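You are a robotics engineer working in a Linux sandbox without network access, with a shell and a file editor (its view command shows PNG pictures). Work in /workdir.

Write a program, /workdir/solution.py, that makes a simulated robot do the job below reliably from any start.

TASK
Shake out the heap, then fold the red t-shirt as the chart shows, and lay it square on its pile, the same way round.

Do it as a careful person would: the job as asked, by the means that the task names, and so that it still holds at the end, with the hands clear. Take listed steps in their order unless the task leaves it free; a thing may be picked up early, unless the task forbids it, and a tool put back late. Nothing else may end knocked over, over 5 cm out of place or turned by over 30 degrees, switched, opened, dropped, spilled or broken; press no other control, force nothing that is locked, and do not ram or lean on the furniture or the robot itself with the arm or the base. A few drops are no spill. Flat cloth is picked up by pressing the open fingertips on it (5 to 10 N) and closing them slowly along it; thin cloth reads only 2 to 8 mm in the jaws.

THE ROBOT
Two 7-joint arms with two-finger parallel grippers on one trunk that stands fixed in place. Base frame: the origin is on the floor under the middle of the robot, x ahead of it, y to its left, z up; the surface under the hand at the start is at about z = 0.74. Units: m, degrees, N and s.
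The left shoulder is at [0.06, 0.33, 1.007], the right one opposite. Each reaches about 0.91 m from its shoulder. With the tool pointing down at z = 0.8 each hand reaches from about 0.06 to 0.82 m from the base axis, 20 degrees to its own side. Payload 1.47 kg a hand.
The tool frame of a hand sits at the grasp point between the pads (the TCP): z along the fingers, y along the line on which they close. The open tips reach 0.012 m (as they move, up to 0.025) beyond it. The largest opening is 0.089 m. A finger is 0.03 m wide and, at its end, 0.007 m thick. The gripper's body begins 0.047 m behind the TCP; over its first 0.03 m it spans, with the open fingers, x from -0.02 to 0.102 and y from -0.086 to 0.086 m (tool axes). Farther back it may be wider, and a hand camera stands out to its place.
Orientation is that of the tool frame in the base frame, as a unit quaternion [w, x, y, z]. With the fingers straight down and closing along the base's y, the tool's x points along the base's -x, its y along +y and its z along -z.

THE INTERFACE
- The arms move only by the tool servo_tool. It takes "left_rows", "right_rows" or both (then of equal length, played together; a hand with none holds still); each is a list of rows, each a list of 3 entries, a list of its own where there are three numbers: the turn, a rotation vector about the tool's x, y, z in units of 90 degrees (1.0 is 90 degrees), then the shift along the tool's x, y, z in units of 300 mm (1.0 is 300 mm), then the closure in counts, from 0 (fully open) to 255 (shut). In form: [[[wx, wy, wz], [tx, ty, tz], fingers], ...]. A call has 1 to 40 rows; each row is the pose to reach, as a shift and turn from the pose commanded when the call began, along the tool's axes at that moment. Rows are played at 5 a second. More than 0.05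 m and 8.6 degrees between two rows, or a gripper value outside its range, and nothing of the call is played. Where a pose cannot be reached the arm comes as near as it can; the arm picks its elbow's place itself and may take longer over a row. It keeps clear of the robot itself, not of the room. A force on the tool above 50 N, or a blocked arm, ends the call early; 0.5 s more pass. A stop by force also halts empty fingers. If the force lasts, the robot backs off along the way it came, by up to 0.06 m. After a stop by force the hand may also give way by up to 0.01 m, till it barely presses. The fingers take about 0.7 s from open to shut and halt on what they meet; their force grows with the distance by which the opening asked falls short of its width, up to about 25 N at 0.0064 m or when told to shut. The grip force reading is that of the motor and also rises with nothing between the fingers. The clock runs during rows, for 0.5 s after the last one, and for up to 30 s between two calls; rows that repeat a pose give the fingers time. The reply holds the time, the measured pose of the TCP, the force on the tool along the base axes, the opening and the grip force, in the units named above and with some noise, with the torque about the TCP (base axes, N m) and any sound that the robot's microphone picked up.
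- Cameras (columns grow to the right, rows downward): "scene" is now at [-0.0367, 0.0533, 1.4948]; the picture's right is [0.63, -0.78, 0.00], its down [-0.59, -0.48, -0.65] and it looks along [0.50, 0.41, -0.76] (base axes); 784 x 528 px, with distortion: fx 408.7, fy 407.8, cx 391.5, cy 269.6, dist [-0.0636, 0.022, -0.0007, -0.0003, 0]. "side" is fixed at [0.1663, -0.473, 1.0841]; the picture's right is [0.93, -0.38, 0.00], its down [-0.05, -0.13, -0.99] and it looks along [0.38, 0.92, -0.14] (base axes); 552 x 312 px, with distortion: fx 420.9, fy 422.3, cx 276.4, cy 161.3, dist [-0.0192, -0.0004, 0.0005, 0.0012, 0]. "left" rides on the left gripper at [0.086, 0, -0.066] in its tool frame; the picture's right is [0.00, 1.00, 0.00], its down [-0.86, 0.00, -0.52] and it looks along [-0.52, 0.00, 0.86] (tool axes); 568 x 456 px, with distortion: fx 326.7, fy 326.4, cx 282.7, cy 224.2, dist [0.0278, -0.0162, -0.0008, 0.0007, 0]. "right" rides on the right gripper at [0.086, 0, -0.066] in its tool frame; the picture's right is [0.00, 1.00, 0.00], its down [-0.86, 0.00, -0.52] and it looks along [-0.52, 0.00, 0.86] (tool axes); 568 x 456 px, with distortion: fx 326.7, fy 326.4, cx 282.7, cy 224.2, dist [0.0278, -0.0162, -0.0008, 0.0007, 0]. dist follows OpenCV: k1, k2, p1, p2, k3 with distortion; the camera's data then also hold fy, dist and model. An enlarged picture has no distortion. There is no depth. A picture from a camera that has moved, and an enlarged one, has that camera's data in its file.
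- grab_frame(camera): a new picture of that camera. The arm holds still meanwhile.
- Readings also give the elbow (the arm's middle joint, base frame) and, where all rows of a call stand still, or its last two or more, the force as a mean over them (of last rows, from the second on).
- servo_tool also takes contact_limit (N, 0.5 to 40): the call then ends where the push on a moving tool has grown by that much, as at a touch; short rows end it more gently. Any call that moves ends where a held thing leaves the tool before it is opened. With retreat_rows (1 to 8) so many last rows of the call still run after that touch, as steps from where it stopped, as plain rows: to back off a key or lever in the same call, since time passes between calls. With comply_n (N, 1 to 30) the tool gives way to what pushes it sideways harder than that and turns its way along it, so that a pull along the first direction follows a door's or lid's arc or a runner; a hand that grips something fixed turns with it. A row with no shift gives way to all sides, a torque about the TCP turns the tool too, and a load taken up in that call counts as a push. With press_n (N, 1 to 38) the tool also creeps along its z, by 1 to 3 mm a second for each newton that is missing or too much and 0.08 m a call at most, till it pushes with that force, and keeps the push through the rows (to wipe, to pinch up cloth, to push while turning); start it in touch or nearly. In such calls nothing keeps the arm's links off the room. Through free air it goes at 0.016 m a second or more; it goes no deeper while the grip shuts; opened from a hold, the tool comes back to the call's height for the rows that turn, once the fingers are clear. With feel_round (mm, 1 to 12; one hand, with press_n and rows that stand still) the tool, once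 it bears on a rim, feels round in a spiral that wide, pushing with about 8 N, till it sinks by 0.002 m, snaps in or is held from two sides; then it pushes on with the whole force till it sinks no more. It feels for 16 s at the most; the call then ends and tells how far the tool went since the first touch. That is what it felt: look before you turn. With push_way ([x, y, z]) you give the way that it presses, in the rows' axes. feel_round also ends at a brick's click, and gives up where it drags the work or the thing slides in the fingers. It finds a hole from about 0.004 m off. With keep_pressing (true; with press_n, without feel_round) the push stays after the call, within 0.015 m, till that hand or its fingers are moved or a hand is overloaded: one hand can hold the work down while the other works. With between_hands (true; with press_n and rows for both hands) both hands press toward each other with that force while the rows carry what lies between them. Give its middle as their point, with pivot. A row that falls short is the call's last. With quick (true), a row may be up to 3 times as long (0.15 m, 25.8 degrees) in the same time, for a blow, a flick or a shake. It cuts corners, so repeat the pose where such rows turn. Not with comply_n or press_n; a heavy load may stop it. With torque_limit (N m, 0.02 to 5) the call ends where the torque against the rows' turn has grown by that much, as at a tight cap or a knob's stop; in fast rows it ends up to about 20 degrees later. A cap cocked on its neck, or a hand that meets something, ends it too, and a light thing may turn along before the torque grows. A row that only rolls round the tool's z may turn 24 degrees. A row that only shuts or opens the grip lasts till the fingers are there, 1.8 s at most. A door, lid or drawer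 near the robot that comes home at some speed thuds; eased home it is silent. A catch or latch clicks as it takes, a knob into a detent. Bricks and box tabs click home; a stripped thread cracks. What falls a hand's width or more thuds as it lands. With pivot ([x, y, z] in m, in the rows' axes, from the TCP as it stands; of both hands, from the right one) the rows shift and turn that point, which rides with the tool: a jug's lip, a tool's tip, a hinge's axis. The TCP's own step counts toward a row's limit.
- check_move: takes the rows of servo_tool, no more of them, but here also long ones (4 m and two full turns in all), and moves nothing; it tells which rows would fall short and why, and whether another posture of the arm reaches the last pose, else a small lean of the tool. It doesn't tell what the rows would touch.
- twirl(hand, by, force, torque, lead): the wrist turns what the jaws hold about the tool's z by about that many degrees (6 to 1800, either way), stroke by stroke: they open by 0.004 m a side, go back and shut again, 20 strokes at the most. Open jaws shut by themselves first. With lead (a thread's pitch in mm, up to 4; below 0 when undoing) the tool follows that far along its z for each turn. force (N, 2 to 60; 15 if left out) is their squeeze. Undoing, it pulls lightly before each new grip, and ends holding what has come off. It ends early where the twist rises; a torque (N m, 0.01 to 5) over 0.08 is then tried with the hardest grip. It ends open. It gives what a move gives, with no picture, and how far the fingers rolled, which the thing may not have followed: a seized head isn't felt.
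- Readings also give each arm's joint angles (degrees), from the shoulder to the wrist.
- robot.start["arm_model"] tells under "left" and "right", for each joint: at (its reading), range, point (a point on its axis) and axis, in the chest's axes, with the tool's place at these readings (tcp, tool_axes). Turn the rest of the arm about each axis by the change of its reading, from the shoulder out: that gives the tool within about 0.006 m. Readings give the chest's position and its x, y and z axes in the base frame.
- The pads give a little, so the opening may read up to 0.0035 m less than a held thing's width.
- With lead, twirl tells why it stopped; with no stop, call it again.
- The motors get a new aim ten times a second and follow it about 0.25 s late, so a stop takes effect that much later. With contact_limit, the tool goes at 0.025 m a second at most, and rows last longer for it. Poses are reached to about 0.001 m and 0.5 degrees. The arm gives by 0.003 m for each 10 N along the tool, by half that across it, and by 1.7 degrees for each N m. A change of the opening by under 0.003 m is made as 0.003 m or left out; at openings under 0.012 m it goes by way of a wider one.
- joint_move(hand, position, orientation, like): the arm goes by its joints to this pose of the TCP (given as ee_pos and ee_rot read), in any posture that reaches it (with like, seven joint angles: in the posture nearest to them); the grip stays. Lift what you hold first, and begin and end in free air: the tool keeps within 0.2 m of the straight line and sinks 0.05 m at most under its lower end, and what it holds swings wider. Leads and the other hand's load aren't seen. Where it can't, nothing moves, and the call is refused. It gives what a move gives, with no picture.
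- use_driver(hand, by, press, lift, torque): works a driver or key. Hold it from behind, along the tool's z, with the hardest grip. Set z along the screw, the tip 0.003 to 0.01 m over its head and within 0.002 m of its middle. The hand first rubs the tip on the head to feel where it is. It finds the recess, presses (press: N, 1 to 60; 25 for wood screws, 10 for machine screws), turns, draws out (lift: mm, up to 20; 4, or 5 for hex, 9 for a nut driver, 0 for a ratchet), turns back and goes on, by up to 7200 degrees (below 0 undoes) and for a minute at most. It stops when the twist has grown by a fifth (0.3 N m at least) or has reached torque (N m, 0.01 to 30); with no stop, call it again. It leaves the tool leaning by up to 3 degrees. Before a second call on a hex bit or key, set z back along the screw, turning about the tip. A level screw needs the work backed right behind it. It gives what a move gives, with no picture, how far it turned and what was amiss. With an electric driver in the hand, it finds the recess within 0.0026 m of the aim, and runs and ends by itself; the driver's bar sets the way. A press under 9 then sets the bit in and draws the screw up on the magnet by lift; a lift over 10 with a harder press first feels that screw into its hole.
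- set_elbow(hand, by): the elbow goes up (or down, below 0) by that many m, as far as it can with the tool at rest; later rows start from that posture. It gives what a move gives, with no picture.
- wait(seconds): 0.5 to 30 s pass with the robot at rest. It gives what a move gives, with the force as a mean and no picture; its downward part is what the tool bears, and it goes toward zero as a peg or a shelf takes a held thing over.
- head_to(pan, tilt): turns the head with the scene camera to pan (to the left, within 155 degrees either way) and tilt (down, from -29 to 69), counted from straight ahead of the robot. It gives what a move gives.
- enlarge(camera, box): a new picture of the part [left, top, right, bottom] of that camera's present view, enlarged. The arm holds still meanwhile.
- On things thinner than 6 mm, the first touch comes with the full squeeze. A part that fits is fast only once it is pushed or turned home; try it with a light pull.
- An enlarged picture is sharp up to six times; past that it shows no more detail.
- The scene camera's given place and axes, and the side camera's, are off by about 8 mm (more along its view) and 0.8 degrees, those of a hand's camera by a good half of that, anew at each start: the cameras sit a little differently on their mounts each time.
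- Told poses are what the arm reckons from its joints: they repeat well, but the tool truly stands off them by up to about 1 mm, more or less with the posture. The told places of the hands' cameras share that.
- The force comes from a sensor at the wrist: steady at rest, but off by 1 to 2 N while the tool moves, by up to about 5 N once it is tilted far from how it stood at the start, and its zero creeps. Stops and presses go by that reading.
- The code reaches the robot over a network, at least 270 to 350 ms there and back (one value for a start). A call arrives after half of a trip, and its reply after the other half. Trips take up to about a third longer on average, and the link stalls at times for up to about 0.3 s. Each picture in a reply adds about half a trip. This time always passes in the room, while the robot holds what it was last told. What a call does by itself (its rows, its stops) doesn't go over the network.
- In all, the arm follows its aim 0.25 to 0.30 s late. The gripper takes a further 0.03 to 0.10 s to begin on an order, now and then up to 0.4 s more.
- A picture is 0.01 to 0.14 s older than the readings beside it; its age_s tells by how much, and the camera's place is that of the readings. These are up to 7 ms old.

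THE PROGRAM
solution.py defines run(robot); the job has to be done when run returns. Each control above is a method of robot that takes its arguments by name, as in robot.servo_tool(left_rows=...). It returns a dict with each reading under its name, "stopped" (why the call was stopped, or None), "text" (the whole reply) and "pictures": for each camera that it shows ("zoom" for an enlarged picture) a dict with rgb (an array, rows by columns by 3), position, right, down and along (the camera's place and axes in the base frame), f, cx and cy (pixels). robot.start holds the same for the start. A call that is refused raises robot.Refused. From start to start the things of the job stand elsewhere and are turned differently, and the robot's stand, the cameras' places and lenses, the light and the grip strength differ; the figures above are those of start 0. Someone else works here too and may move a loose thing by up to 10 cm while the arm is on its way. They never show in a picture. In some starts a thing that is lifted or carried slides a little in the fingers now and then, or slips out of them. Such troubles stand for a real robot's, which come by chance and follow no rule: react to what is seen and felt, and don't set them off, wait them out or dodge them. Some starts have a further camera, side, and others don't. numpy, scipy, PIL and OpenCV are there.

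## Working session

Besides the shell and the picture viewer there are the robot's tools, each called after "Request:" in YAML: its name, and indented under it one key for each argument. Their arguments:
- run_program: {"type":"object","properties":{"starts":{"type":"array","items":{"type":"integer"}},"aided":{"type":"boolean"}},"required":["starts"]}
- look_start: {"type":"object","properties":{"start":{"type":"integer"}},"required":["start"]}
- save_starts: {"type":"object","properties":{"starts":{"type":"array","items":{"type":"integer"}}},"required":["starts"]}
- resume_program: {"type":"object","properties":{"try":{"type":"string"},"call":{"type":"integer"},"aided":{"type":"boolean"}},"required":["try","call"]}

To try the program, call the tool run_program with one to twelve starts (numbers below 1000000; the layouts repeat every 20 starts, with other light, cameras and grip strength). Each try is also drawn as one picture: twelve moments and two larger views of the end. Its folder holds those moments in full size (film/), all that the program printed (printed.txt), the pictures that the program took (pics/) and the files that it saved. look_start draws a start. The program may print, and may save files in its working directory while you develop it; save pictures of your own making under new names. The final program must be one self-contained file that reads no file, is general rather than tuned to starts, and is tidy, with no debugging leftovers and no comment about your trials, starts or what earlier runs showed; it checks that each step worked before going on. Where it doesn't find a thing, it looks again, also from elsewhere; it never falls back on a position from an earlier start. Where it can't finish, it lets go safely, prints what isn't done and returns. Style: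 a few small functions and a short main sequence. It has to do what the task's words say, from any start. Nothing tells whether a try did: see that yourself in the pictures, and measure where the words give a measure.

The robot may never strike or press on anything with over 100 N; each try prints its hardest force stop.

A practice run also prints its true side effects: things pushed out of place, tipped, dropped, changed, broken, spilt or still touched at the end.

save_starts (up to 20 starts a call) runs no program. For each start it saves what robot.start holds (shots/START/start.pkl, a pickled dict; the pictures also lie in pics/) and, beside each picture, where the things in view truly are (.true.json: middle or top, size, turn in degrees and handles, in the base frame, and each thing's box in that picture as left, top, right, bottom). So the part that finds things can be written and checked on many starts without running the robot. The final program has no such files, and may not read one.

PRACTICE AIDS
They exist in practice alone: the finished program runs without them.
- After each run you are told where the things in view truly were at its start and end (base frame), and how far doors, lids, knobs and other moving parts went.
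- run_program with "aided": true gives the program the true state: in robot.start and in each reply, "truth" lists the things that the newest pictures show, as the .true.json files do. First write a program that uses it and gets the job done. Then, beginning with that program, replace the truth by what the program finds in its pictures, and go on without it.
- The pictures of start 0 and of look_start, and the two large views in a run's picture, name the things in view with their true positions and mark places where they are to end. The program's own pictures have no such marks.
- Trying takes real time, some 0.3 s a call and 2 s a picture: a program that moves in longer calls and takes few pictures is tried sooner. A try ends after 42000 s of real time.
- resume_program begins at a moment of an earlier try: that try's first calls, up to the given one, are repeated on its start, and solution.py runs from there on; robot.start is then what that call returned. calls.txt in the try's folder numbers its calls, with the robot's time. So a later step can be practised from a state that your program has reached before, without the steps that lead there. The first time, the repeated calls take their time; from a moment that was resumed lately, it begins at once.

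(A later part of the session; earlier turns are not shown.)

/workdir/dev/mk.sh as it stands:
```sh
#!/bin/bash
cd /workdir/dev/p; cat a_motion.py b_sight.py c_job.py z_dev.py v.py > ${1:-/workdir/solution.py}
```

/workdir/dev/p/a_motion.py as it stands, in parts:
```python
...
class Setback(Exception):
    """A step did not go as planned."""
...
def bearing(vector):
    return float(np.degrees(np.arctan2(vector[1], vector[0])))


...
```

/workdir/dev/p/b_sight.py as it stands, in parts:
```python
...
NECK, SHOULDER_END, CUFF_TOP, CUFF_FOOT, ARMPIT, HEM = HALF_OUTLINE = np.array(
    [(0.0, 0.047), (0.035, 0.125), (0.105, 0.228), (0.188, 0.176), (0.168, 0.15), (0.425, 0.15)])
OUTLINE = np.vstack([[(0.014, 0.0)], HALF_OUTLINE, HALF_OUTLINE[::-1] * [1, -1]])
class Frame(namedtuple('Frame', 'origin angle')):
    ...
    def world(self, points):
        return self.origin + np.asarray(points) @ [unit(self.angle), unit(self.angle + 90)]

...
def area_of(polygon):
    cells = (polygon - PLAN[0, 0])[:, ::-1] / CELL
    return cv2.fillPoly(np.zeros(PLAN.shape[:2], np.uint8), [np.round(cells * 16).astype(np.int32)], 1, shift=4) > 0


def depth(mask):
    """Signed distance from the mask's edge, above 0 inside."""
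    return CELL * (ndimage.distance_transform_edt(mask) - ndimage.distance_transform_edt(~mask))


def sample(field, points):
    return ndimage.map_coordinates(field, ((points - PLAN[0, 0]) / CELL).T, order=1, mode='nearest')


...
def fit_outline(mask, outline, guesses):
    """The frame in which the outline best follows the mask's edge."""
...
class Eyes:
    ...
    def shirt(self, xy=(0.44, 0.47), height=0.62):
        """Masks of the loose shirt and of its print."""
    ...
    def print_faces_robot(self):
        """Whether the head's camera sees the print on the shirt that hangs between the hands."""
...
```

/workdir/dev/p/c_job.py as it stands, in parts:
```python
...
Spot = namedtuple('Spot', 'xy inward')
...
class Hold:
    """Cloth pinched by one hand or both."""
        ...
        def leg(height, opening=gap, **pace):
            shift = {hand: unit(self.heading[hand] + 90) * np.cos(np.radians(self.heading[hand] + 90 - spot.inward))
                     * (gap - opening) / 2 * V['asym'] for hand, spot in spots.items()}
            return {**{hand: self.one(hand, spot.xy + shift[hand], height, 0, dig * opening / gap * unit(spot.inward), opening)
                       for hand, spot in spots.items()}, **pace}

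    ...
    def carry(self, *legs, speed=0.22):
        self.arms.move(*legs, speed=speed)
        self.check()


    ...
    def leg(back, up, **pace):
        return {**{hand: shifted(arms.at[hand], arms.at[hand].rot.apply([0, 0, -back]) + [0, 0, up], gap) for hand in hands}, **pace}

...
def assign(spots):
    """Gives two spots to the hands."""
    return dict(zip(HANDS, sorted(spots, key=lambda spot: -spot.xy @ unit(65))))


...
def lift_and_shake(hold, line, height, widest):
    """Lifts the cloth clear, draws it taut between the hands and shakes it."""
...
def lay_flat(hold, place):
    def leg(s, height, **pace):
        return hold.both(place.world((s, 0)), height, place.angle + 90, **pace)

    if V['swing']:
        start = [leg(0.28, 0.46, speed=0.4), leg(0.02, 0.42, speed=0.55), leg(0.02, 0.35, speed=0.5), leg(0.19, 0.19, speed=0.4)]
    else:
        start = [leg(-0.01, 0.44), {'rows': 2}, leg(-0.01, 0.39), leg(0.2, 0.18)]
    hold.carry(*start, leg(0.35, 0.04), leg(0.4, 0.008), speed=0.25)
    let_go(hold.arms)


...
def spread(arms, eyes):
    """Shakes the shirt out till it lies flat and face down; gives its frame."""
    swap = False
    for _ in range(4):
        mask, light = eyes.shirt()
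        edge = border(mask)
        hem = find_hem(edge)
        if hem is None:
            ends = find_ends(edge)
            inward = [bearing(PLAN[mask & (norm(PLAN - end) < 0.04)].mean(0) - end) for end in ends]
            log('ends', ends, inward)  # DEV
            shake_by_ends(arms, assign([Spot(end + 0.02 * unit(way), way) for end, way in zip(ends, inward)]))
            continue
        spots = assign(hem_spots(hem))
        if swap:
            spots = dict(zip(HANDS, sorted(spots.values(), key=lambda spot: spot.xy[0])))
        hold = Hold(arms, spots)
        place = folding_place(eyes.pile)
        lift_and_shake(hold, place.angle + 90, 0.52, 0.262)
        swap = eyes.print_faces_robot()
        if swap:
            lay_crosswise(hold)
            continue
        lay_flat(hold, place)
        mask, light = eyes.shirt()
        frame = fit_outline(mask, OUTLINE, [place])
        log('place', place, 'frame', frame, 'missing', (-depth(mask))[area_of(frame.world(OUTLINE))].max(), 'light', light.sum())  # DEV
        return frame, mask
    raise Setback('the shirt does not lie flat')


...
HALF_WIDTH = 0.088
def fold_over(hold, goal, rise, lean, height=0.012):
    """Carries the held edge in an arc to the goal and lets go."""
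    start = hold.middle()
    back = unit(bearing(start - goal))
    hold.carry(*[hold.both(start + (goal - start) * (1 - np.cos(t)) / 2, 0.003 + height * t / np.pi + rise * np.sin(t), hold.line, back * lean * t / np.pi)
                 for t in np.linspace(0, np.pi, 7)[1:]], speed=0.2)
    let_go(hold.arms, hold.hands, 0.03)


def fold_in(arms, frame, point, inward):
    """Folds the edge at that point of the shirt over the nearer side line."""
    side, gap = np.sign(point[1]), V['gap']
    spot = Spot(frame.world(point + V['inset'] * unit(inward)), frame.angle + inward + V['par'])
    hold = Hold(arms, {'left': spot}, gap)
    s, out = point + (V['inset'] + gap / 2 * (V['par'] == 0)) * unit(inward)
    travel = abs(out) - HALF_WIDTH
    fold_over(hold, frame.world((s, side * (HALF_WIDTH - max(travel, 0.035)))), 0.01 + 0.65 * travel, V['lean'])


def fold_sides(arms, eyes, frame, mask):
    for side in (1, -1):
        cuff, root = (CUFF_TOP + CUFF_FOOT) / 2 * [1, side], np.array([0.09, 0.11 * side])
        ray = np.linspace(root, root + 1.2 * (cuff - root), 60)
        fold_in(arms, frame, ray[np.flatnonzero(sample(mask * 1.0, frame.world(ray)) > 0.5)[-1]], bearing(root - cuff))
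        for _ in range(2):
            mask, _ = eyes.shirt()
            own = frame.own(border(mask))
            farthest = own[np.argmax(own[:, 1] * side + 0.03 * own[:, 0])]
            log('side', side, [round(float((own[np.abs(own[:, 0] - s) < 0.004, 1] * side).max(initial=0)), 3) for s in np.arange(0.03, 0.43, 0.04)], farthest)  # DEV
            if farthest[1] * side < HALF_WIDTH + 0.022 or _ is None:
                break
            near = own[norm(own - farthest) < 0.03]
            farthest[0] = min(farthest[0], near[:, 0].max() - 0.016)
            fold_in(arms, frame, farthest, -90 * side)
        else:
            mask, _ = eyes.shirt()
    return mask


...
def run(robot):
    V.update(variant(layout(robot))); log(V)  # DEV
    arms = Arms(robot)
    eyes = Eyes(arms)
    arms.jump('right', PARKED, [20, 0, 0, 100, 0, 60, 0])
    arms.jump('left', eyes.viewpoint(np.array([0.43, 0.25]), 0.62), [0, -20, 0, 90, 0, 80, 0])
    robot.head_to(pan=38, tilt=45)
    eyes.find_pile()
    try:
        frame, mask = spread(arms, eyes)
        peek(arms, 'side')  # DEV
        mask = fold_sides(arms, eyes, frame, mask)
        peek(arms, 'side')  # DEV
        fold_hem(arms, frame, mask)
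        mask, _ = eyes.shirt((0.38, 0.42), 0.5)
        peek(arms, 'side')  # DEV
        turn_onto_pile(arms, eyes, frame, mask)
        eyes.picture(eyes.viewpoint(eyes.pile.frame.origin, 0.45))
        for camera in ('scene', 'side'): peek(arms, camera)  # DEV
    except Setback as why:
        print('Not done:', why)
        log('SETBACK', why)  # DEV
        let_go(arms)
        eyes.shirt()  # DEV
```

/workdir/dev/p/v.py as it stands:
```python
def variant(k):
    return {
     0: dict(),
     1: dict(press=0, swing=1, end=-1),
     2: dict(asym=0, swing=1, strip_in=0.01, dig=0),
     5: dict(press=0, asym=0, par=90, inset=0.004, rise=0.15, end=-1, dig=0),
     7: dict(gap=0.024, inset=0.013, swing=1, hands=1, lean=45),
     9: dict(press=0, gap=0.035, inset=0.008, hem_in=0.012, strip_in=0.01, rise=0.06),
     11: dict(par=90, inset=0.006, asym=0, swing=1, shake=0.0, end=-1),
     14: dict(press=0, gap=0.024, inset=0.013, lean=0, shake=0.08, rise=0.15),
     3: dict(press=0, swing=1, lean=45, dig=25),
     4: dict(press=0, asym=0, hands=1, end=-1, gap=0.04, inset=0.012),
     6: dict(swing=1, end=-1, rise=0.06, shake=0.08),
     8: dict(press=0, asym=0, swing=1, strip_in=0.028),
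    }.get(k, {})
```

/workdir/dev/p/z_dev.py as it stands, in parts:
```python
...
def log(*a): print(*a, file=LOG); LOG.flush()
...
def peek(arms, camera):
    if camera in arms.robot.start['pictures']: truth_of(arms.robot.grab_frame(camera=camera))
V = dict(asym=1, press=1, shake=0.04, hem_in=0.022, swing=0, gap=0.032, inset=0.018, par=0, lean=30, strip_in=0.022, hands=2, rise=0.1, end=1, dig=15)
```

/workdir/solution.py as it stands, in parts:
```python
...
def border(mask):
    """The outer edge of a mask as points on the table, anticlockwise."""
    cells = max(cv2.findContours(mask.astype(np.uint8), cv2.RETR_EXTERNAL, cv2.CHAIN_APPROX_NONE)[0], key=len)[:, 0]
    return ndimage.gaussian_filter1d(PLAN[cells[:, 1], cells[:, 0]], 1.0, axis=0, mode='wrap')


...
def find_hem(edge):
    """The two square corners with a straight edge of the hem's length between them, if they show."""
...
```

View /tmp/m/1_201_0/all.png

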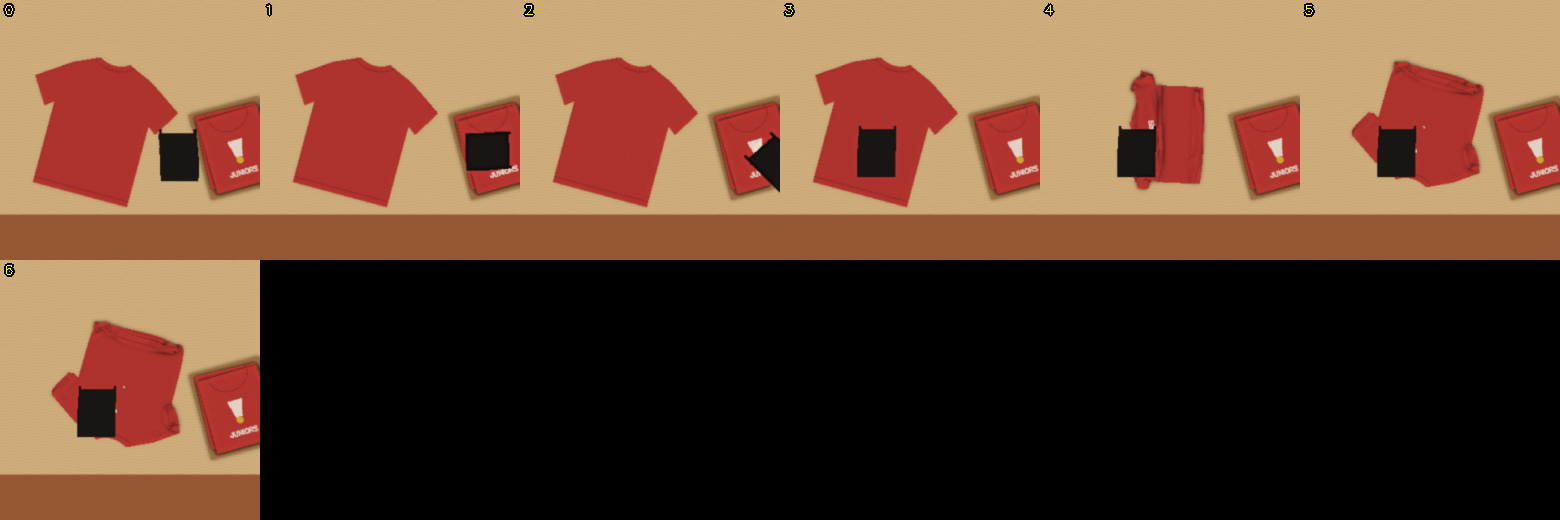

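```bash
cd /workdir; grep -v truth /tmp/m/0_200_0/log.txt | cut -c1-200 | tail -n +14
```

```text
  t37.0 r12 n22 {'quick': True} |l [0.654 0.481 0.748] e0 F[-0.4, -2.5, -0.1] o0.004 q[-18, 41, 4, 91, -4, 48, 62] |r [0.585 0.239 0.753] e0 F[1.2, 2.1, 0.2] o0.004 q[48, 62, -1, 61, 1, 39, -27]
  t39.2 r13 n7  |l [0.654 0.48  0.894] e1 F[-0.0, -0.6, 0.4] o0.0352 q[-16, 30, 2, 84, -1, 66, 61] |r [0.577 0.231 0.897] e1 F[0.6, -0.1, -0.1] o0.0352 q[48, 48, 0, 60, 0, 53, -27]
  t41.5 r13 n7 {'quick': True} |l [0.45  0.47  1.255] e0 F[0.5, -0.4, 0.1] o0.089 q[-17, -23, -6, 98, 7, 82, -23] |r [ 0.4  -0.22  1.07] e0 F[-0.0, -0.5, 0.1] o0.089 q[32, -24, -11, 121, -5, 83, 2]
place Frame(origin=array([0.235, 0.47 ]), angle=-16.0) frame Frame(origin=array([0.229, 0.463]), angle=np.float64(-14.0134356860459)) missing 0.0388329756778952 light 35
  t45.2 r14 n10 {'quick': True} |l [0.401 0.604 0.758] e0 F[0.2, 0.1, -0.5] o0.032 q[-29, 13, -9, 136, 4, 32, -87]
  t47.1 r15 n5 {'press_n': 7} |l [0.401 0.604 0.74 ] e5 F[-0.2, 0.2, 5.6] o0.032 q[-30, 15, -8, 136, 4, 30, -88]
  t48.6 r16 n3 {'press_n': 7} |l [0.39  0.593 0.74 ] e0 F[-0.3, 0.6, 8.0] o0.008 q[-32, 14, -7, 139, 3, 28, -87]
  t51.0 r18 n8  |l [0.352 0.443 0.761] e0 F[0.7, -0.5, -0.5] o0.008 q[-40, -10, 31, 165, -66, 24, 7]
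  t53.3 r19 n7  |l [0.348 0.426 0.89 ] e0 F[-0.0, 0.1, 0.4] o0.0299 q[-18, -40, 20, 165, -22, 47, -33]
  t55.3 r20 n6 {'quick': True} |l [0.45  0.47  1.255] e0 F[0.4, -0.3, -0.2] o0.089 q[-23, -23, -2, 98, 9, 82, -24] |r [ 0.4  -0.22  1.07] e0 F[0.2, -0.2, 0.6] o0.089 q[32, -24, -11, 121, -5, 83, 2]
side 1 [0.0, 0.026, 0.055, 0.044, 0.019, 0.043, 0.072, 0.092, 0.059, 0.024] [0.308 0.092]
  t58.9 r21 n11 {'quick': True} |l [0.317 0.249 0.758] e0 F[-0.1, -0.0, 0.5] o0.032 q[5, -16, 15, 169, 9, 26, 29]
  t60.7 r22 n5 {'press_n': 7} |l [0.317 0.249 0.739] e6 F[-0.3, -0.4, 8.2] o0.032 q[7, -12, 12, 169, 7, 22, 30]
  t62.2 r23 n3 {'press_n': 7} |l [0.312 0.264 0.739] e0 F[0.1, -0.4, 8.9] o0.004 q[8, -12, 8, 171, 5, 20, 29]
  t65.0 r25 n10  |l [0.353 0.428 0.761] e1 F[-0.1, -0.3, -1.1] o0.004 q[-13, 9, -20, 141, 28, 57, -36]
  t67.3 r27 n7  |l [0.357 0.446 0.89 ] e0 F[-0.8, 0.4, -0.2] o0.0299 q[-23, -6, -12, 133, 18, 77, -26]
  t69.4 r28 n6 {'quick': True} |l [0.45  0.47  1.255] e0 F[0.4, -0.2, 0.9] o0.089 q[-20, -23, -4, 98, 8, 82, -24] |r [ 0.4  -0.22  1.07] e0 F[0.0, -0.4, -0.2] o0.089 q[32, -24, -11, 121, -5, 83, 2]
side -1 [0.024, 0.031, 0.043, 0.05, 0.064, 0.091, 0.12, 0.127, 0.085, 0.0] [ 0.297 -0.136]
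  t72.9 r31 n11 {'quick': True} |l [0.488 0.276 0.758] e0 F[-0.4, -0.1, 0.3] o0.032 q[-1, 12, 8, 137, -3, 31, -5]
  t74.7 r32 n5 {'press_n': 7} |l [0.488 0.276 0.74 ] e5 F[-0.3, -0.2, 5.7] o0.032 q[0, 14, 6, 137, -3, 29, -4]
  t76.2 r34 n3 {'press_n': 7} |l [0.492 0.292 0.74 ] e0 F[0.2, -0.2, 6.6] o0.006 q[0, 15, 5, 136, -3, 28, -7]
  t78.3 r36 n6  |l [0.504 0.34  0.759] e0 F[-0.4, -0.1, -0.2] o0.006 q[-22, 24, 9, 120, 28, 54, -48]
  t80.5 r39 n7  |l [0.508 0.357 0.89 ] e1 F[-0.5, -0.0, -0.2] o0.0299 q[-24, 12, 8, 113, 25, 73, -42]
  t82.6 r41 n6 {'quick': True} |l [0.45  0.47  1.255] e0 F[-0.0, 0.4, -0.1] o0.089 q[-27, -23, 0, 98, 11, 82, -26] |r [ 0.4  -0.22  1.07] e0 F[-0.8, 0.3, 0.4] o0.089 q[32, -24, -11, 121, -5, 83, 2]
side -1 [0.025, 0.034, 0.045, 0.053, 0.063, 0.074, 0.085, 0.083, 0.059, 0.0] [ 0.288 -0.086]
spots {'left': Spot(xy=array([0.557, 0.462]), inward=np.float64(165.9865643139541)), 'right': Spot(xy=array([0.542, 0.332]), inward=np.float64(165.9865643139541))}
  t86.7 r45 n12 {'quick': True} |l [0.557 0.462 0.762] e0 F[0.5, 0.5, -0.2] o0.04 q[-26, 28, 7, 112, 11, 47, 48] |r [0.542 0.332 0.766] e0 F[0.0, 0.2, 0.4] o0.04 q[49, 65, 7, 58, 4, 27, -15]
  t88.6 r47 n5 {'press_n': 7} |l [0.557 0.461 0.743] e6 F[0.6, 0.0, 7.7] o0.04 q[-26, 29, 7, 112, 11, 46, 48] |r [0.543 0.333 0.751] e2 F[-0.6, -0.6, 0.1] o0.04 q[49, 67, 7, 57, 4, 26, -15]
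  t90.1 r49 n3 {'press_n': 7} |l [0.538 0.467 0.743] e0 F[-0.2, 0.6, 8.3] o0.004 q[-27, 27, 7, 116, 12, 44, 46] |r [0.526 0.341 0.75 ] e0 F[0.7, -0.2, 1.5] o0.006 q[50, 66, 7, 58, 4, 25, -14]
  t93.3 r54 n12  |l [0.294 0.528 0.766] e0 F[0.1, 0.4, 0.0] o0.004 q[-40, -2, -5, 152, 12, 41, 21] |r [0.279 0.402 0.767] e0 F[-0.1, 0.8, -0.4] o0.006 q[72, 59, 2, 61, 1, 43, 11]
  t95.4 r57 n6  |l [0.295 0.536 0.893] e1 F[0.5, 0.6, -0.3] o0.0299 q[-43, -18, -4, 142, 7, 66, 26] |r [0.278 0.392 0.894] e1 F[0.4, -0.3, -0.7] o0.0299 q[72, 48, 2, 60, 1, 56, 11]
  t97.8 r60 n8 {'quick': True} |l [0.39  0.42  1.135] e0 F[0.1, -0.1, 0.3] o0.089 q[-17, -45, -3, 133, 6, 68, -20] |r [ 0.4  -0.22  1.07] e0 F[-0.1, -0.1, -0.7] o0.089 q[40, -25, -17, 121, -7, 83, 5]
spots {'left': Spot(xy=array([0.398, 0.49 ]), inward=np.float64(165.9865643139541)), 'right': Spot(xy=array([0.382, 0.362]), inward=np.float64(165.9865643139541))}
  t102.0 r65 n12 {'quick': True} |l [0.398 0.49  0.771] e0 F[-0.0, 0.5, -0.1] o0.0551 q[-31, 14, 5, 130, 0, 55, 50] |r [0.382 0.362 0.774] e0 F[0.1, 0.1, 0.2] o0.0551 q[53, 61, 12, 61, 15, 44, -29]
  t103.9 r67 n5 {'press_n': 7} |l [0.397 0.489 0.753] e5 F[-0.2, 0.2, 1.2] o0.0551 q[-30, 16, 4, 130, 0, 53, 50] |r [0.381 0.365 0.754] e7 F[-0.5, 0.9, 4.0] o0.0551 q[53, 62, 12, 61, 15, 43, -30]
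  t105.3 r70 n3 {'press_n': 7} |l [0.372 0.497 0.746] e0 F[0.0, -0.5, 2.9] o0.016 q[-37, 8, 4, 145, 15, 37, 30] |r [0.355 0.369 0.745] e0 F[1.0, 0.6, 5.1] o0.008 q[66, 61, 1, 61, 4, 42, -13]
  t110.8 r77 n23  |l [0.577 0.133 1.006] e1 F[0.0, -0.1, 0.7] o0.016 q[-3, 11, 21, 96, 9, 70, 101] |r [0.584 0.005 1.006] e1 F[-0.6, -0.1, -0.1] o0.008 q[29, 24, -2, 77, 13, 74, -62]
  t114.7 r83 n11  |l [0.397 0.123 0.809] e0 F[0.1, -0.1, 0.5] o0.016 q[18, -10, 14, 166, -3, -2, 122] |r [ 0.404 -0.005  0.809] e1 F[-0.7, 0.2, -0.3] o0.008 q[50, 4, -10, 149, -37, 3, -11]
  t116.6 r87 n5  |l [0.383 0.13  0.891] e1 F[0.4, 0.0, -0.1] o0.0449 q[29, -31, 4, 165, -1, 20, 120] |r [ 0.391 -0.014  0.892] e1 F[-0.2, 0.2, 0.4] o0.0449 q[42, -13, 2, 150, -14, 18, -30]
  t118.9 r90 n7 {'quick': True} |l [0.48  0.063 1.085] e1 F[-0.2, -0.1, -0.1] o0.089 q[40, -13, -1, 117, -19, 58, 46] |r [ 0.399 -0.22   1.071] e1 F[0.3, -0.0, -0.4] o0.089 q[24, -24, -4, 121, -2, 83,
```

View /tmp/m/0_200_0/all.png

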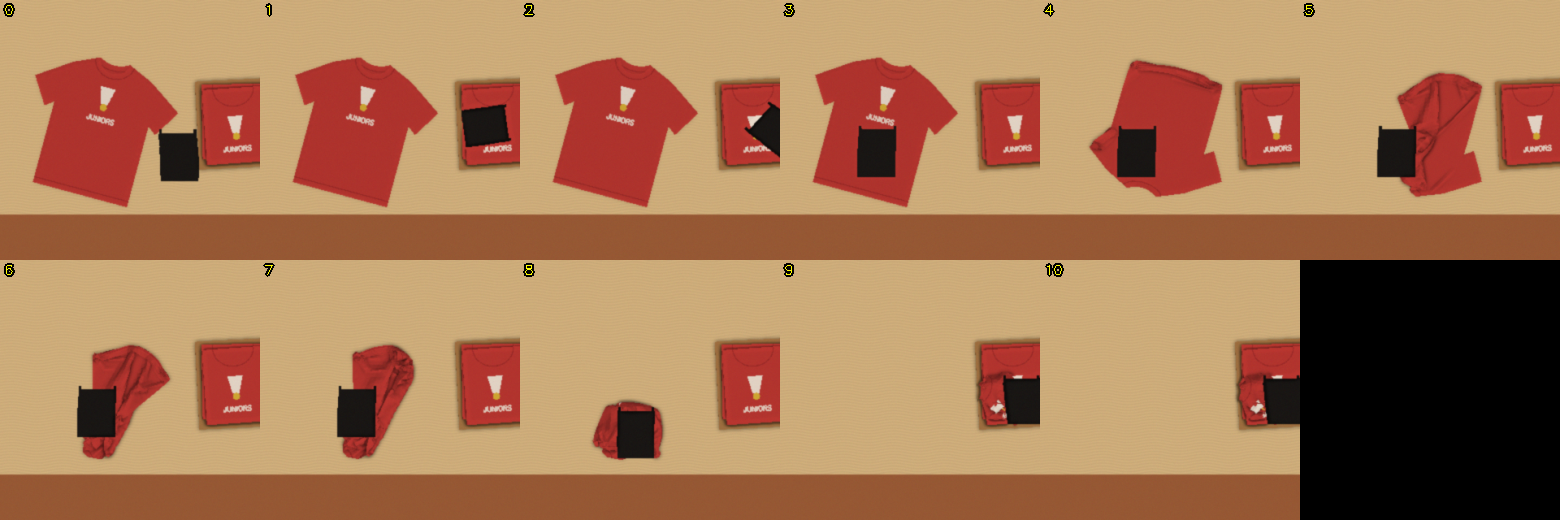

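```bash
cd /workdir; python3 - <<'E'
s=open('dev/p/c_job.py').read()
s=s.replace("""        fold_in(arms, frame, ray[np.flatnonzero(sample(mask * 1.0, frame.world(ray)) > 0.5)[-1]], bearing(root - cuff))
""","""        on_cloth = ray[sample(mask * 1.0, frame.world(ray)) > 0.5]
        if len(on_cloth) and abs(on_cloth[-1, 1]) > HALF_WIDTH + 0.02:
            fold_in(arms, frame, on_cloth[-1], bearing(root - cuff))
""")
s=s.replace("""    travel = abs(out) - HALF_WIDTH
    fold_over(hold, frame.world((s, side * (HALF_WIDTH - max(travel, 0.035)))), 0.01 + 0.65 * travel, V['lean'])
""","""    travel = abs(out) - HALF_WIDTH
    log('fold_in', point, 'held', s, out, 'travel', travel)  # DEV
    fold_over(hold, frame.world((s, side * (HALF_WIDTH - max(travel - V['short'], 0.03)))), 0.01 + V['arc'] * travel, V['lean'])
""")
s=s.replace("""np.linspace(0, np.pi, 7)[1:]], speed=0.2)
""","""np.linspace(0, np.pi, 7)[1:]], speed=0.2)
    peek(hold.arms, 'side')  # DEV
""")
s=s.replace("""    swap = False
    for _ in range(4):
""","""    swap, redo = False, 1
    for _ in range(5):
""")
s=s.replace("""        return frame, mask
    raise Setback('the shirt does not lie flat')""","""        if (-depth(mask))[area_of(frame.world(OUTLINE))].max() > 0.05 and redo:
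            redo = 0
            V['swing'] = 1 - V['swing']
            hem = [frame.world(HEM * [1, k]) for k in (1, -1)]
            hold = Hold(arms, assign([Spot(frame.world(HEM * [1, k] - [0.035, 0.028 * k]), frame.angle + 180) for k in (1, -1)]))
            lift_and_shake(hold, place.angle + 90, 0.52, 0.262)
            eyes.print_faces_robot()
            lay_flat(hold, place)
            mask, light = eyes.shirt()
            frame = fit_outline(mask, OUTLINE, [place])
            log('place', place, 'frame', frame, 'missing', (-depth(mask))[area_of(frame.world(OUTLINE))].max(), 'light', light.sum())  # DEV
        return frame, mask
    raise Setback('the shirt does not lie flat')""")
s=s.replace("""    hold.carry(*start, leg(0.35, 0.04), leg(0.4, 0.008), speed=0.25)
""","""    hold.carry(*start, leg(0.35, 0.04), leg(0.4, 0.008), speed=0.25)
    peek(hold.arms, 'side')  # DEV
""")
s=s.replace("""        swap = eyes.print_faces_robot()
""","""        swap = eyes.print_faces_robot()
        peek(arms, 'side')  # DEV
""")
s=s.replace("""    except Setback as why:
        print('Not done:', why)
        log('SETBACK', why)  # DEV
""","""    except Exception as why:
        print('Not done:', why)
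        import traceback; log('SETBACK', traceback.format_exc())  # DEV
""")
open('dev/p/c_job.py','w').write(s)
open('dev/p/v.py','w').write('''V = dict(asym=1, press=1, shake=0.04, hem_in=0.022, swing=0, gap=0.032, inset=0.018, par=0, lean=30, strip_in=0.022, hands=2, rise=0.1, end=1, dig=15, short=0.015, arc=0.5)
def variant(k):
    return {
     0: dict(),
     1: dict(press=0, swing=1, end=-1, short=0.0),
     2: dict(asym=0, swing=1, strip_in=0.01, dig=0, short=0.03),
     5: dict(press=0, asym=0, par=90, inset=0.004, rise=0.15, end=-1, dig=0, short=0.0),
     7: dict(gap=0.024, inset=0.013, swing=1, hands=1, lean=45, arc=0.3),
     9: dict(press=0, gap=0.035, inset=0.008, hem_in=0.012, strip_in=0.01, rise=0.06, short=0.03, arc=0.3),
     11: dict(par=90, inset=0.006, asym=0, swing=1, shake=0.0, end=-1, arc=0.7),
     14: dict(press=0, gap=0.024, inset=0.013, lean=0, shake=0.08, rise=0.15),
     3: dict(press=0, swing=1, lean=45, dig=25, arc=0.7, short=0.03),
     4: dict(press=0, asym=0, hands=1, end=-1, gap=0.04, inset=0.012),
     6: dict(swing=1, end=-1, rise=0.06, shake=0.08, short=0.0, arc=0.3),
     8: dict(press=0, asym=0, swing=1, strip_in=0.028),
    }.get(k, {})
''')
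E
dev/mk.sh; (timeout 570 python3 dev/mock.py 7,200,0 > /tmp/o1.txt 2>&1 &) ; timeout 570 python3 dev/mock.py 4,201,0 > /tmp/o2.txt 2>&1; sleep 5; cat /tmp/o1.txt /tmp/o2.txt; grep -A12 SETBACK /tmp/m/{7_200_0,4_201_0}/log.txt
```

```text
Not done: the cloth is not in the fingers
trial 7 200 0 {'edges_mm': [434.0, -142.0, -339.0, 246.0], 'top': 0.799, 'neck': [-0.448, 0.098], 'chest_z': 0.743, 'maxf': 9, 't': 54, 'busy': 27} real 25
trial 4 201 0 {'edges_mm': [20.0, -46.0, -15.0, 0.0], 'top': 0.859, 'neck': [-0.0, 0.071], 'chest_z': 0.819, 'maxf': 4, 't': 179, 'busy': 137} real 139
/tmp/m/7_200_0/log.txt:SETBACK Traceback (most recent call last):
/tmp/m/7_200_0/log.txt-  File "/workdir/solution.py", line 639, in run
/tmp/m/7_200_0/log.txt-    frame, mask = spread(arms, eyes)
/tmp/m/7_200_0/log.txt-                  ~~~~~~^^^^^^^^^^^^
/tmp/m/7_200_0/log.txt-  File "/workdir/solution.py", line 535, in spread
/tmp/m/7_200_0/log.txt-    hold = Hold(arms, assign([Spot(frame.world(HEM * [1, k] - [0.035, 0.028 * k]), frame.angle + 180) for k in (1, -1)]))
/tmp/m/7_200_0/log.txt-  File "/workdir/solution.py", line 376, in __init__
/tmp/m/7_200_0/log.txt-    self.pinch(spots, gap, thick, dig)
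/tmp/m/7_200_0/log.txt-    ~~~~~~~~~~^^^^^^^^^^^^^^^^^^^^^^^^
/tmp/m/7_200_0/log.txt-  File "/workdir/solution.py", line 411, in pinch
/tmp/m/7_200_0/log.txt-    self.check()
/tmp/m/7_200_0/log.txt-    ~~~~~~~~~~^^
/tmp/m/7_200_0/log.txt-  File "/workdir/solution.py", line 415, in check
```

```bash
cd /workdir; python3 - <<'E'
s=open('dev/p/c_job.py').read()
a=s.index("            hem = [frame.world(HEM * [1, k]) for k in (1, -1)]")
b=s.index("        return frame, mask\n    raise")
s=s[:a]+"            if find_hem(border(mask)): continue\n"+s[b:]
open('dev/p/c_job.py','w').write(s)
E
dev/mk.sh; sed -n '/^def spread/,/^HALF_W/p' solution.py; python3 -c "import runpy;runpy.run_path('solution.py')"
```

```text
def spread(arms, eyes):
    """Shakes the shirt out till it lies flat and face down; gives its frame."""
    swap, redo = False, 1
    for _ in range(5):
        mask, light = eyes.shirt()
        edge = border(mask)
        hem = find_hem(edge)
        if hem is None:
            ends = find_ends(edge)
            inward = [bearing(PLAN[mask & (norm(PLAN - end) < 0.04)].mean(0) - end) for end in ends]
            log('ends', ends, inward)  # DEV
            shake_by_ends(arms, assign([Spot(end + 0.02 * unit(way), way) for end, way in zip(ends, inward)]))
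            continue
        spots = assign(hem_spots(hem))
        if swap:
            spots = dict(zip(HANDS, sorted(spots.values(), key=lambda spot: spot.xy[0])))
        hold = Hold(arms, spots)
        place = folding_place(eyes.pile)
        lift_and_shake(hold, place.angle + 90, 0.52, 0.262)
        swap = eyes.print_faces_robot()
        peek(arms, 'side')  # DEV
        if swap:
            lay_crosswise(hold)
            continue
        lay_flat(hold, place)
        mask, light = eyes.shirt()
        frame = fit_outline(mask, OUTLINE, [place])
        log('place', place, 'frame', frame, 'missing', (-depth(mask))[area_of(frame.world(OUTLINE))].max(), 'light', light.sum())  # DEV
        if (-depth(mask))[area_of(frame.world(OUTLINE))].max() > 0.05 and redo:
            redo = 0
            V['swing'] = 1 - V['swing']
            if find_hem(border(mask)): continue
        return frame, mask
    raise Setback('the shirt does not lie flat')


# ---------------------------------------------------------------- folding

HALF_WIDTH = 0.088
```

Request:
run_program:
  starts: [0,1,2,5,7,9,11,14,3,4,6,8]
  aided: true

```text
start 0: the program crashed; ended at 16 s after 9 calls; force stops 0; side effects: none; picture: runs/008_start0/film.png
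truly, at the start (base frame, m): red t-shirt middle [0.443, 0.434, 0.772], its own corners (two of the hem, then the upper outer ends) [[0.364, 0.43, 0.741], [0.436, 0.439, 0.741], [0.492, 0.336, 0.741], [0.388, 0.511, 0.741]], the middle of its top edge [0.527, 0.412, 0.745], 20% lying open; folded red t-shirt middle [0.465, 0.06, 0.779], turned -86.0 degrees; folded red t-shirt middle [0.477, 0.066, 0.758], turned -89.0 degrees; shirt board middle [0.47, 0.065, 0.746], turned -87.0 degrees
truly, at the end (base frame, m): red t-shirt middle [0.443, 0.434, 0.772], its own corners (two of the hem, then the upper outer ends) [[0.364, 0.43, 0.741], [0.436, 0.439, 0.741], [0.492, 0.336, 0.741], [0.388, 0.511, 0.741]], the middle of its top edge [0.527, 0.412, 0.745], 20% lying open; folded red t-shirt middle [0.465, 0.06, 0.779], turned -86.0 degrees; folded red t-shirt middle [0.477, 0.066, 0.758], turned -89.0 degrees; shirt board middle [0.47, 0.065, 0.746], turned -87.0 degrees
Traceback (most recent call last):
  File "solution.py", line 630, in run
    eyes.find_pile()
    ~~~~~~~~~~~~~~^^
  File "solution.py", line 305, in find_pile
    raise Setback('the pile is not to be seen')
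<run_path>.Setback: the pile is not to be seen

start 1: the program crashed; ended at 17 s after 9 calls; force stops 0; side effects: none; picture: runs/008_start1/film.png
truly, at the start (base frame, m): red t-shirt middle [0.443, 0.434, 0.772], its own corners (two of the hem, then the upper outer ends) [[0.364, 0.43, 0.741], [0.436, 0.439, 0.741], [0.492, 0.336, 0.741], [0.388, 0.511, 0.741]], the middle of its top edge [0.527, 0.412, 0.745], 20% lying open; folded red t-shirt middle [0.392, 0.055, 0.779], turned -74.0 degrees; folded red t-shirt middle [0.402, 0.066, 0.758], turned -77.0 degrees; shirt board middle [0.396, 0.06, 0.746], turned -75.0 degrees
truly, at the end (base frame, m): red t-shirt middle [0.443, 0.434, 0.772], its own corners (two of the hem, then the upper outer ends) [[0.364, 0.43, 0.741], [0.436, 0.439, 0.741], [0.492, 0.336, 0.741], [0.388, 0.511, 0.741]], the middle of its top edge [0.527, 0.412, 0.745], 20% lying open; folded red t-shirt middle [0.392, 0.055, 0.779], turned -74.0 degrees; folded red t-shirt middle [0.402, 0.066, 0.758], turned -77.0 degrees; shirt board middle [0.396, 0.06, 0.746], turned -75.0 degrees
Traceback (most recent call last):
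  File "solution.py", line 630, in run
    eyes.find_pile()
    ~~~~~~~~~~~~~~^^
  File "solution.py", line 305, in find_pile
    raise Setback('the pile is not to be seen')
<run_path>.Setback: the pile is not to be seen

start 2: the program crashed; ended at 16 s after 9 calls; force stops 0; side effects: none; picture: runs/008_start2/film.png
truly, at the start (base frame, m): red t-shirt middle [0.443, 0.434, 0.772], its own corners (two of the hem, then the upper outer ends) [[0.364, 0.43, 0.741], [0.436, 0.439, 0.741], [0.492, 0.336, 0.741], [0.388, 0.511, 0.741]], the middle of its top edge [0.527, 0.412, 0.745], 20% lying open; folded red t-shirt middle [0.457, 0.074, 0.779], turned -86.0 degrees; folded red t-shirt middle [0.469, 0.08, 0.758], turned -89.0 degrees; shirt board middle [0.462, 0.079, 0.746], turned -88.0 degrees
truly, at the end (base frame, m): red t-shirt middle [0.443, 0.434, 0.772], its own corners (two of the hem, then the upper outer ends) [[0.364, 0.43, 0.741], [0.436, 0.439, 0.741], [0.492, 0.336, 0.741], [0.388, 0.511, 0.741]], the middle of its top edge [0.527, 0.412, 0.745], 20% lying open; folded red t-shirt middle [0.457, 0.074, 0.779], turned -86.0 degrees; folded red t-shirt middle [0.469, 0.08, 0.758], turned -89.0 degrees
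Traceback (most recent call last):
  File "solution.py", line 630, in run
    eyes.find_pile()
    ~~~~~~~~~~~~~~^^
  File "solution.py", line 305, in find_pile
    raise Setback('the pile is not to be seen')
<run_path>.Setback: the pile is not to be seen

start 5: the program crashed; ended at 16 s after 9 calls; force stops 0; side effects: none; picture: runs/008_start5/film.png
truly, at the start (base frame, m): red t-shirt middle [0.443, 0.434, 0.772], its own corners (two of the hem, then the upper outer ends) [[0.364, 0.43, 0.741], [0.436, 0.439, 0.741], [0.492, 0.336, 0.741], [0.388, 0.511, 0.741]], the middle of its top edge [0.527, 0.412, 0.745], 20% lying open; folded red t-shirt middle [0.455, 0.039, 0.779], turned -94.0 degrees; folded red t-shirt middle [0.465, 0.039, 0.758], turned -97.0 degrees; shirt board middle [0.46, 0.044, 0.746], turned -95.0 degrees
truly, at the end (base frame, m): red t-shirt middle [0.443, 0.434, 0.772], its own corners (two of the hem, then the upper outer ends) [[0.364, 0.43, 0.741], [0.436, 0.439, 0.741], [0.492, 0.336, 0.741], [0.388, 0.511, 0.741]], the middle of its top edge [0.527, 0.412, 0.745], 20% lying open; folded red t-shirt middle [0.455, 0.039, 0.779], turned -94.0 degrees; folded red t-shirt middle [0.465, 0.039, 0.758], turned -97.0 degrees; shirt board middle [0.46, 0.044, 0.746], turned -95.0 degrees
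Traceback (most recent call last):
  File "solution.py", line 630, in run
    eyes.find_pile()
    ~~~~~~~~~~~~~~^^
  File "solution.py", line 305, in find_pile
    raise Setback('the pile is not to be seen')
<run_path>.Setback: the pile is not to be seen

start 7: the program crashed; ended at 16 s after 9 calls; force stops 0; side effects: none; picture: runs/008_start7/film.png
truly, at the start (base frame, m): red t-shirt middle [0.443, 0.434, 0.772], its own corners (two of the hem, then the upper outer ends) [[0.364, 0.43, 0.741], [0.436, 0.439, 0.741], [0.492, 0.336, 0.741], [0.388, 0.511, 0.741]], the middle of its top edge [0.527, 0.412, 0.745], 20% lying open; folded red t-shirt middle [0.456, 0.071, 0.779], turned -63.0 degrees; folded red t-shirt middle [0.463, 0.076, 0.758], turned -66.0 degrees; shirt board middle [0.458, 0.078, 0.746], turned -65.0 degrees
truly, at the end (base frame, m): red t-shirt middle [0.443, 0.434, 0.772], its own corners (two of the hem, then the upper outer ends) [[0.364, 0.43, 0.741], [0.436, 0.439, 0.741], [0.492, 0.336, 0.741], [0.388, 0.511, 0.741]], the middle of its top edge [0.527, 0.412, 0.745], 20% lying open; folded red t-shirt middle [0.456, 0.071, 0.779], turned -63.0 degrees; folded red t-shirt middle [0.463, 0.076, 0.758], turned -66.0 degrees
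Traceback (most recent call last):
  File "solution.py", line 630, in run
    eyes.find_pile()
    ~~~~~~~~~~~~~~^^
  File "solution.py", line 305, in find_pile
    raise Setback('the pile is not to be seen')
<run_path>.Setback: the pile is not to be seen

start 9: the program crashed; ended at 17 s after 9 calls; force stops 0; side effects: none; picture: runs/008_start9/film.png
truly, at the start (base frame, m): red t-shirt middle [0.443, 0.434, 0.772], its own corners (two of the hem, then the upper outer ends) [[0.364, 0.43, 0.741], [0.436, 0.439, 0.741], [0.492, 0.336, 0.741], [0.388, 0.511, 0.741]], the middle of its top edge [0.527, 0.412, 0.745], 20% lying open; folded red t-shirt middle [0.391, 0.067, 0.779], turned -83.0 degrees; folded red t-shirt middle [0.402, 0.077, 0.758], turned -85.0 degrees; shirt board middle [0.395, 0.072, 0.746], turned -84.0 degrees
truly, at the end (base frame, m): red t-shirt middle [0.443, 0.434, 0.772], its own corners (two of the hem, then the upper outer ends) [[0.364, 0.43, 0.741], [0.436, 0.439, 0.741], [0.492, 0.336, 0.741], [0.388, 0.511, 0.741]], the middle of its top edge [0.527, 0.412, 0.745], 20% lying open; folded red t-shirt middle [0.391, 0.067, 0.779], turned -83.0 degrees; folded red t-shirt middle [0.402, 0.077, 0.758], turned -85.0 degrees; shirt board middle [0.395, 0.072, 0.746], turned -84.0 degrees
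Traceback (most recent call last):
  File "solution.py", line 630, in run
    eyes.find_pile()
    ~~~~~~~~~~~~~~^^
  File "solution.py", line 305, in find_pile
    raise Setback('the pile is not to be seen')
<run_path>.Setback: the pile is not to be seen

start 11: the program crashed; ended at 16 s after 9 calls; force stops 0; side effects: none; picture: runs/008_start11/film.png
truly, at the start (base frame, m): red t-shirt middle [0.443, 0.434, 0.772], its own corners (two of the hem, then the upper outer ends) [[0.364, 0.43, 0.741], [0.436, 0.439, 0.741], [0.492, 0.336, 0.741], [0.388, 0.511, 0.741]], the middle of its top edge [0.527, 0.412, 0.745], 20% lying open; folded red t-shirt middle [0.381, 0.058, 0.779], turned -99.0 degrees; folded red t-shirt middle [0.39, 0.055, 0.758], turned -102.0 degrees; shirt board middle [0.386, 0.062, 0.746], turned -101.0 degrees
truly, at the end (base frame, m): red t-shirt middle [0.443, 0.434, 0.772], its own corners (two of the hem, then the upper outer ends) [[0.364, 0.43, 0.741], [0.436, 0.439, 0.741], [0.492, 0.336, 0.741], [0.388, 0.511, 0.741]], the middle of its top edge [0.527, 0.412, 0.745], 20% lying open; folded red t-shirt middle [0.381, 0.058, 0.779], turned -99.0 degrees; folded red t-shirt middle [0.39, 0.055, 0.758], turned -102.0 degrees; shirt board middle [0.386, 0.062, 0.746], turned -101.0 degrees
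Traceback (most recent call last):
  File "solution.py", line 630, in run
    eyes.find_pile()
    ~~~~~~~~~~~~~~^^
  File "solution.py", line 305, in find_pile
    raise Setback('the pile is not to be seen')
<run_path>.Setback: the pile is not to be seen

start 14: the program crashed; ended at 16 s after 9 calls; force stops 0; side effects: none; picture: runs/008_start14/film.png
truly, at the start (base frame, m): red t-shirt middle [0.443, 0.434, 0.772], its own corners (two of the hem, then the upper outer ends) [[0.364, 0.43, 0.741], [0.436, 0.439, 0.741], [0.492, 0.336, 0.741], [0.388, 0.511, 0.741]], the middle of its top edge [0.527, 0.412, 0.745], 20% lying open; folded red t-shirt middle [0.419, 0.039, 0.779], turned -87.0 degrees; folded red t-shirt middle [0.43, 0.044, 0.758], turned -90.0 degrees; shirt board middle [0.424, 0.044, 0.746], turned -88.0 degrees
truly, at the end (base frame, m): red t-shirt middle [0.443, 0.434, 0.772], its own corners (two of the hem, then the upper outer ends) [[0.364, 0.43, 0.741], [0.436, 0.439, 0.741], [0.492, 0.336, 0.741], [0.388, 0.511, 0.741]], the middle of its top edge [0.527, 0.412, 0.745], 20% lying open; folded red t-shirt middle [0.419, 0.039, 0.779], turned -87.0 degrees; folded red t-shirt middle [0.43, 0.044, 0.758], turned -90.0 degrees; shirt board middle [0.424, 0.044, 0.746], turned -88.0 degrees
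Traceback (most recent call last):
  File "solution.py", line 630, in run
    eyes.find_pile()
    ~~~~~~~~~~~~~~^^
  File "solution.py", line 305, in find_pile
    raise Setback('the pile is not to be seen')
<run_path>.Setback: the pile is not to be seen

start 3: the program crashed; ended at 17 s after 9 calls; force stops 0; side effects: none; picture: runs/008_start3/film.png
truly, at the start (base frame, m): red t-shirt middle [0.437, 0.416, 0.772], its own corners (two of the hem, then the upper outer ends) [[0.516, 0.421, 0.741], [0.444, 0.412, 0.741], [0.387, 0.514, 0.741], [0.492, 0.339, 0.741]], the middle of its top edge [0.353, 0.438, 0.745], 20% lying open; folded red t-shirt middle [0.352, 0.03, 0.779], turned -89.0 degrees; folded red t-shirt middle [0.362, 0.034, 0.758], turned -92.0 degrees; shirt board middle [0.358, 0.035, 0.746], turned -90.0 degrees
truly, at the end (base frame, m): red t-shirt middle [0.437, 0.416, 0.772], its own corners (two of the hem, then the upper outer ends) [[0.516, 0.421, 0.741], [0.444, 0.412, 0.741], [0.387, 0.514, 0.741], [0.492, 0.339, 0.741]], the middle of its top edge [0.353, 0.438, 0.745], 20% lying open; folded red t-shirt middle [0.352, 0.03, 0.779], turned -89.0 degrees; folded red t-shirt middle [0.362, 0.034, 0.758], turned -92.0 degrees; shirt board middle [0.358, 0.035, 0.746], turned -90.0 degrees
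Traceback (most recent call last):
  File "solution.py", line 630, in run
    eyes.find_pile()
    ~~~~~~~~~~~~~~^^
  File "solution.py", line 305, in find_pile
    raise Setback('the pile is not to be seen')
<run_path>.Setback: the pile is not to be seen

start 4: the program crashed; ended at 16 s after 9 calls; force stops 0; side effects: none; picture: runs/008_start4/film.png
truly, at the start (base frame, m): red t-shirt middle [0.437, 0.416, 0.772], its own corners (two of the hem, then the upper outer ends) [[0.516, 0.42, 0.741], [0.444, 0.411, 0.741], [0.388, 0.514, 0.741], [0.492, 0.339, 0.741]], the middle of its top edge [0.353, 0.438, 0.745], 20% lying open; folded red t-shirt middle [0.466, 0.052, 0.779], turned -91.0 degrees; folded red t-shirt middle [0.476, 0.054, 0.758], turned -94.0 degrees; shirt board middle [0.471, 0.057, 0.746], turned -93.0 degrees
truly, at the end (base frame, m): red t-shirt middle [0.437, 0.416, 0.772], its own corners (two of the hem, then the upper outer ends) [[0.516, 0.42, 0.741], [0.444, 0.411, 0.741], [0.388, 0.514, 0.741], [0.492, 0.339, 0.741]], the middle of its top edge [0.353, 0.438, 0.745], 20% lying open; folded red t-shirt middle [0.466, 0.052, 0.779], turned -91.0 degrees; folded red t-shirt middle [0.476, 0.054, 0.758], turned -94.0 degrees; shirt board middle [0.471, 0.057, 0.746], turned -93.0 degrees
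Traceback (most recent call last):
  File "solution.py", line 630, in run
    eyes.find_pile()
    ~~~~~~~~~~~~~~^^
  File "solution.py", line 305, in find_pile
    raise Setback('the pile is not to be seen')
<run_path>.Setback: the pile is not to be seen

start 6: the program crashed; ended at 17 s after 9 calls; force stops 0; side effects: none; picture: runs/008_start6/film.png
truly, at the start (base frame, m): red t-shirt middle [0.437, 0.416, 0.772], its own corners (two of the hem, then the upper outer ends) [[0.516, 0.42, 0.741], [0.444, 0.411, 0.741], [0.388, 0.514, 0.741], [0.492, 0.339, 0.741]], the middle of its top edge [0.353, 0.438, 0.745], 20% lying open; folded red t-shirt middle [0.403, 0.077, 0.779], turned -106.0 degrees; folded red t-shirt middle [0.413, 0.078, 0.758], turned -108.0 degrees; shirt board middle [0.41, 0.08, 0.746], turned -107.0 degrees
truly, at the end (base frame, m): red t-shirt middle [0.437, 0.416, 0.772], its own corners (two of the hem, then the upper outer ends) [[0.516, 0.42, 0.741], [0.444, 0.411, 0.741], [0.388, 0.514, 0.741], [0.492, 0.339, 0.741]], the middle of its top edge [0.353, 0.438, 0.745], 20% lying open; folded red t-shirt middle [0.403, 0.077, 0.779], turned -106.0 degrees; folded red t-shirt middle [0.413, 0.078, 0.758], turned -108.0 degrees
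Traceback (most recent call last):
  File "solution.py", line 630, in run
    eyes.find_pile()
    ~~~~~~~~~~~~~~^^
  File "solution.py", line 305, in find_pile
    raise Setback('the pile is not to be seen')
<run_path>.Setback: the pile is not to be seen

start 8: the program crashed; ended at 16 s after 9 calls; force stops 0; side effects: none; picture: runs/008_start8/film.png
truly, at the start (base frame, m): red t-shirt middle [0.437, 0.416, 0.772], its own corners (two of the hem, then the upper outer ends) [[0.516, 0.42, 0.741], [0.444, 0.411, 0.741], [0.388, 0.514, 0.741], [0.492, 0.339, 0.741]], the middle of its top edge [0.353, 0.438, 0.745], 20% lying open; folded red t-shirt middle [0.482, 0.077, 0.779], turned -101.0 degrees; folded red t-shirt middle [0.491, 0.075, 0.758], turned -104.0 degrees; shirt board middle [0.488, 0.081, 0.746], turned -102.0 degrees
truly, at the end (base frame, m): red t-shirt middle [0.437, 0.416, 0.772], its own corners (two of the hem, then the upper outer ends) [[0.516, 0.42, 0.741], [0.444, 0.411, 0.741], [0.388, 0.514, 0.741], [0.492, 0.339, 0.741]], the middle of its top edge [0.353, 0.438, 0.745], 20% lying open; folded red t-shirt middle [0.482, 0.077, 0.779], turned -101.0 degrees
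Traceback (most recent call last):
  File "solution.py", line 630, in run
    eyes.find_pile()
    ~~~~~~~~~~~~~~^^
  File "solution.py", line 305, in find_pile
    raise Setback('the pile is not to be seen')
<run_path>.Setback: the pile is not to be seen
```

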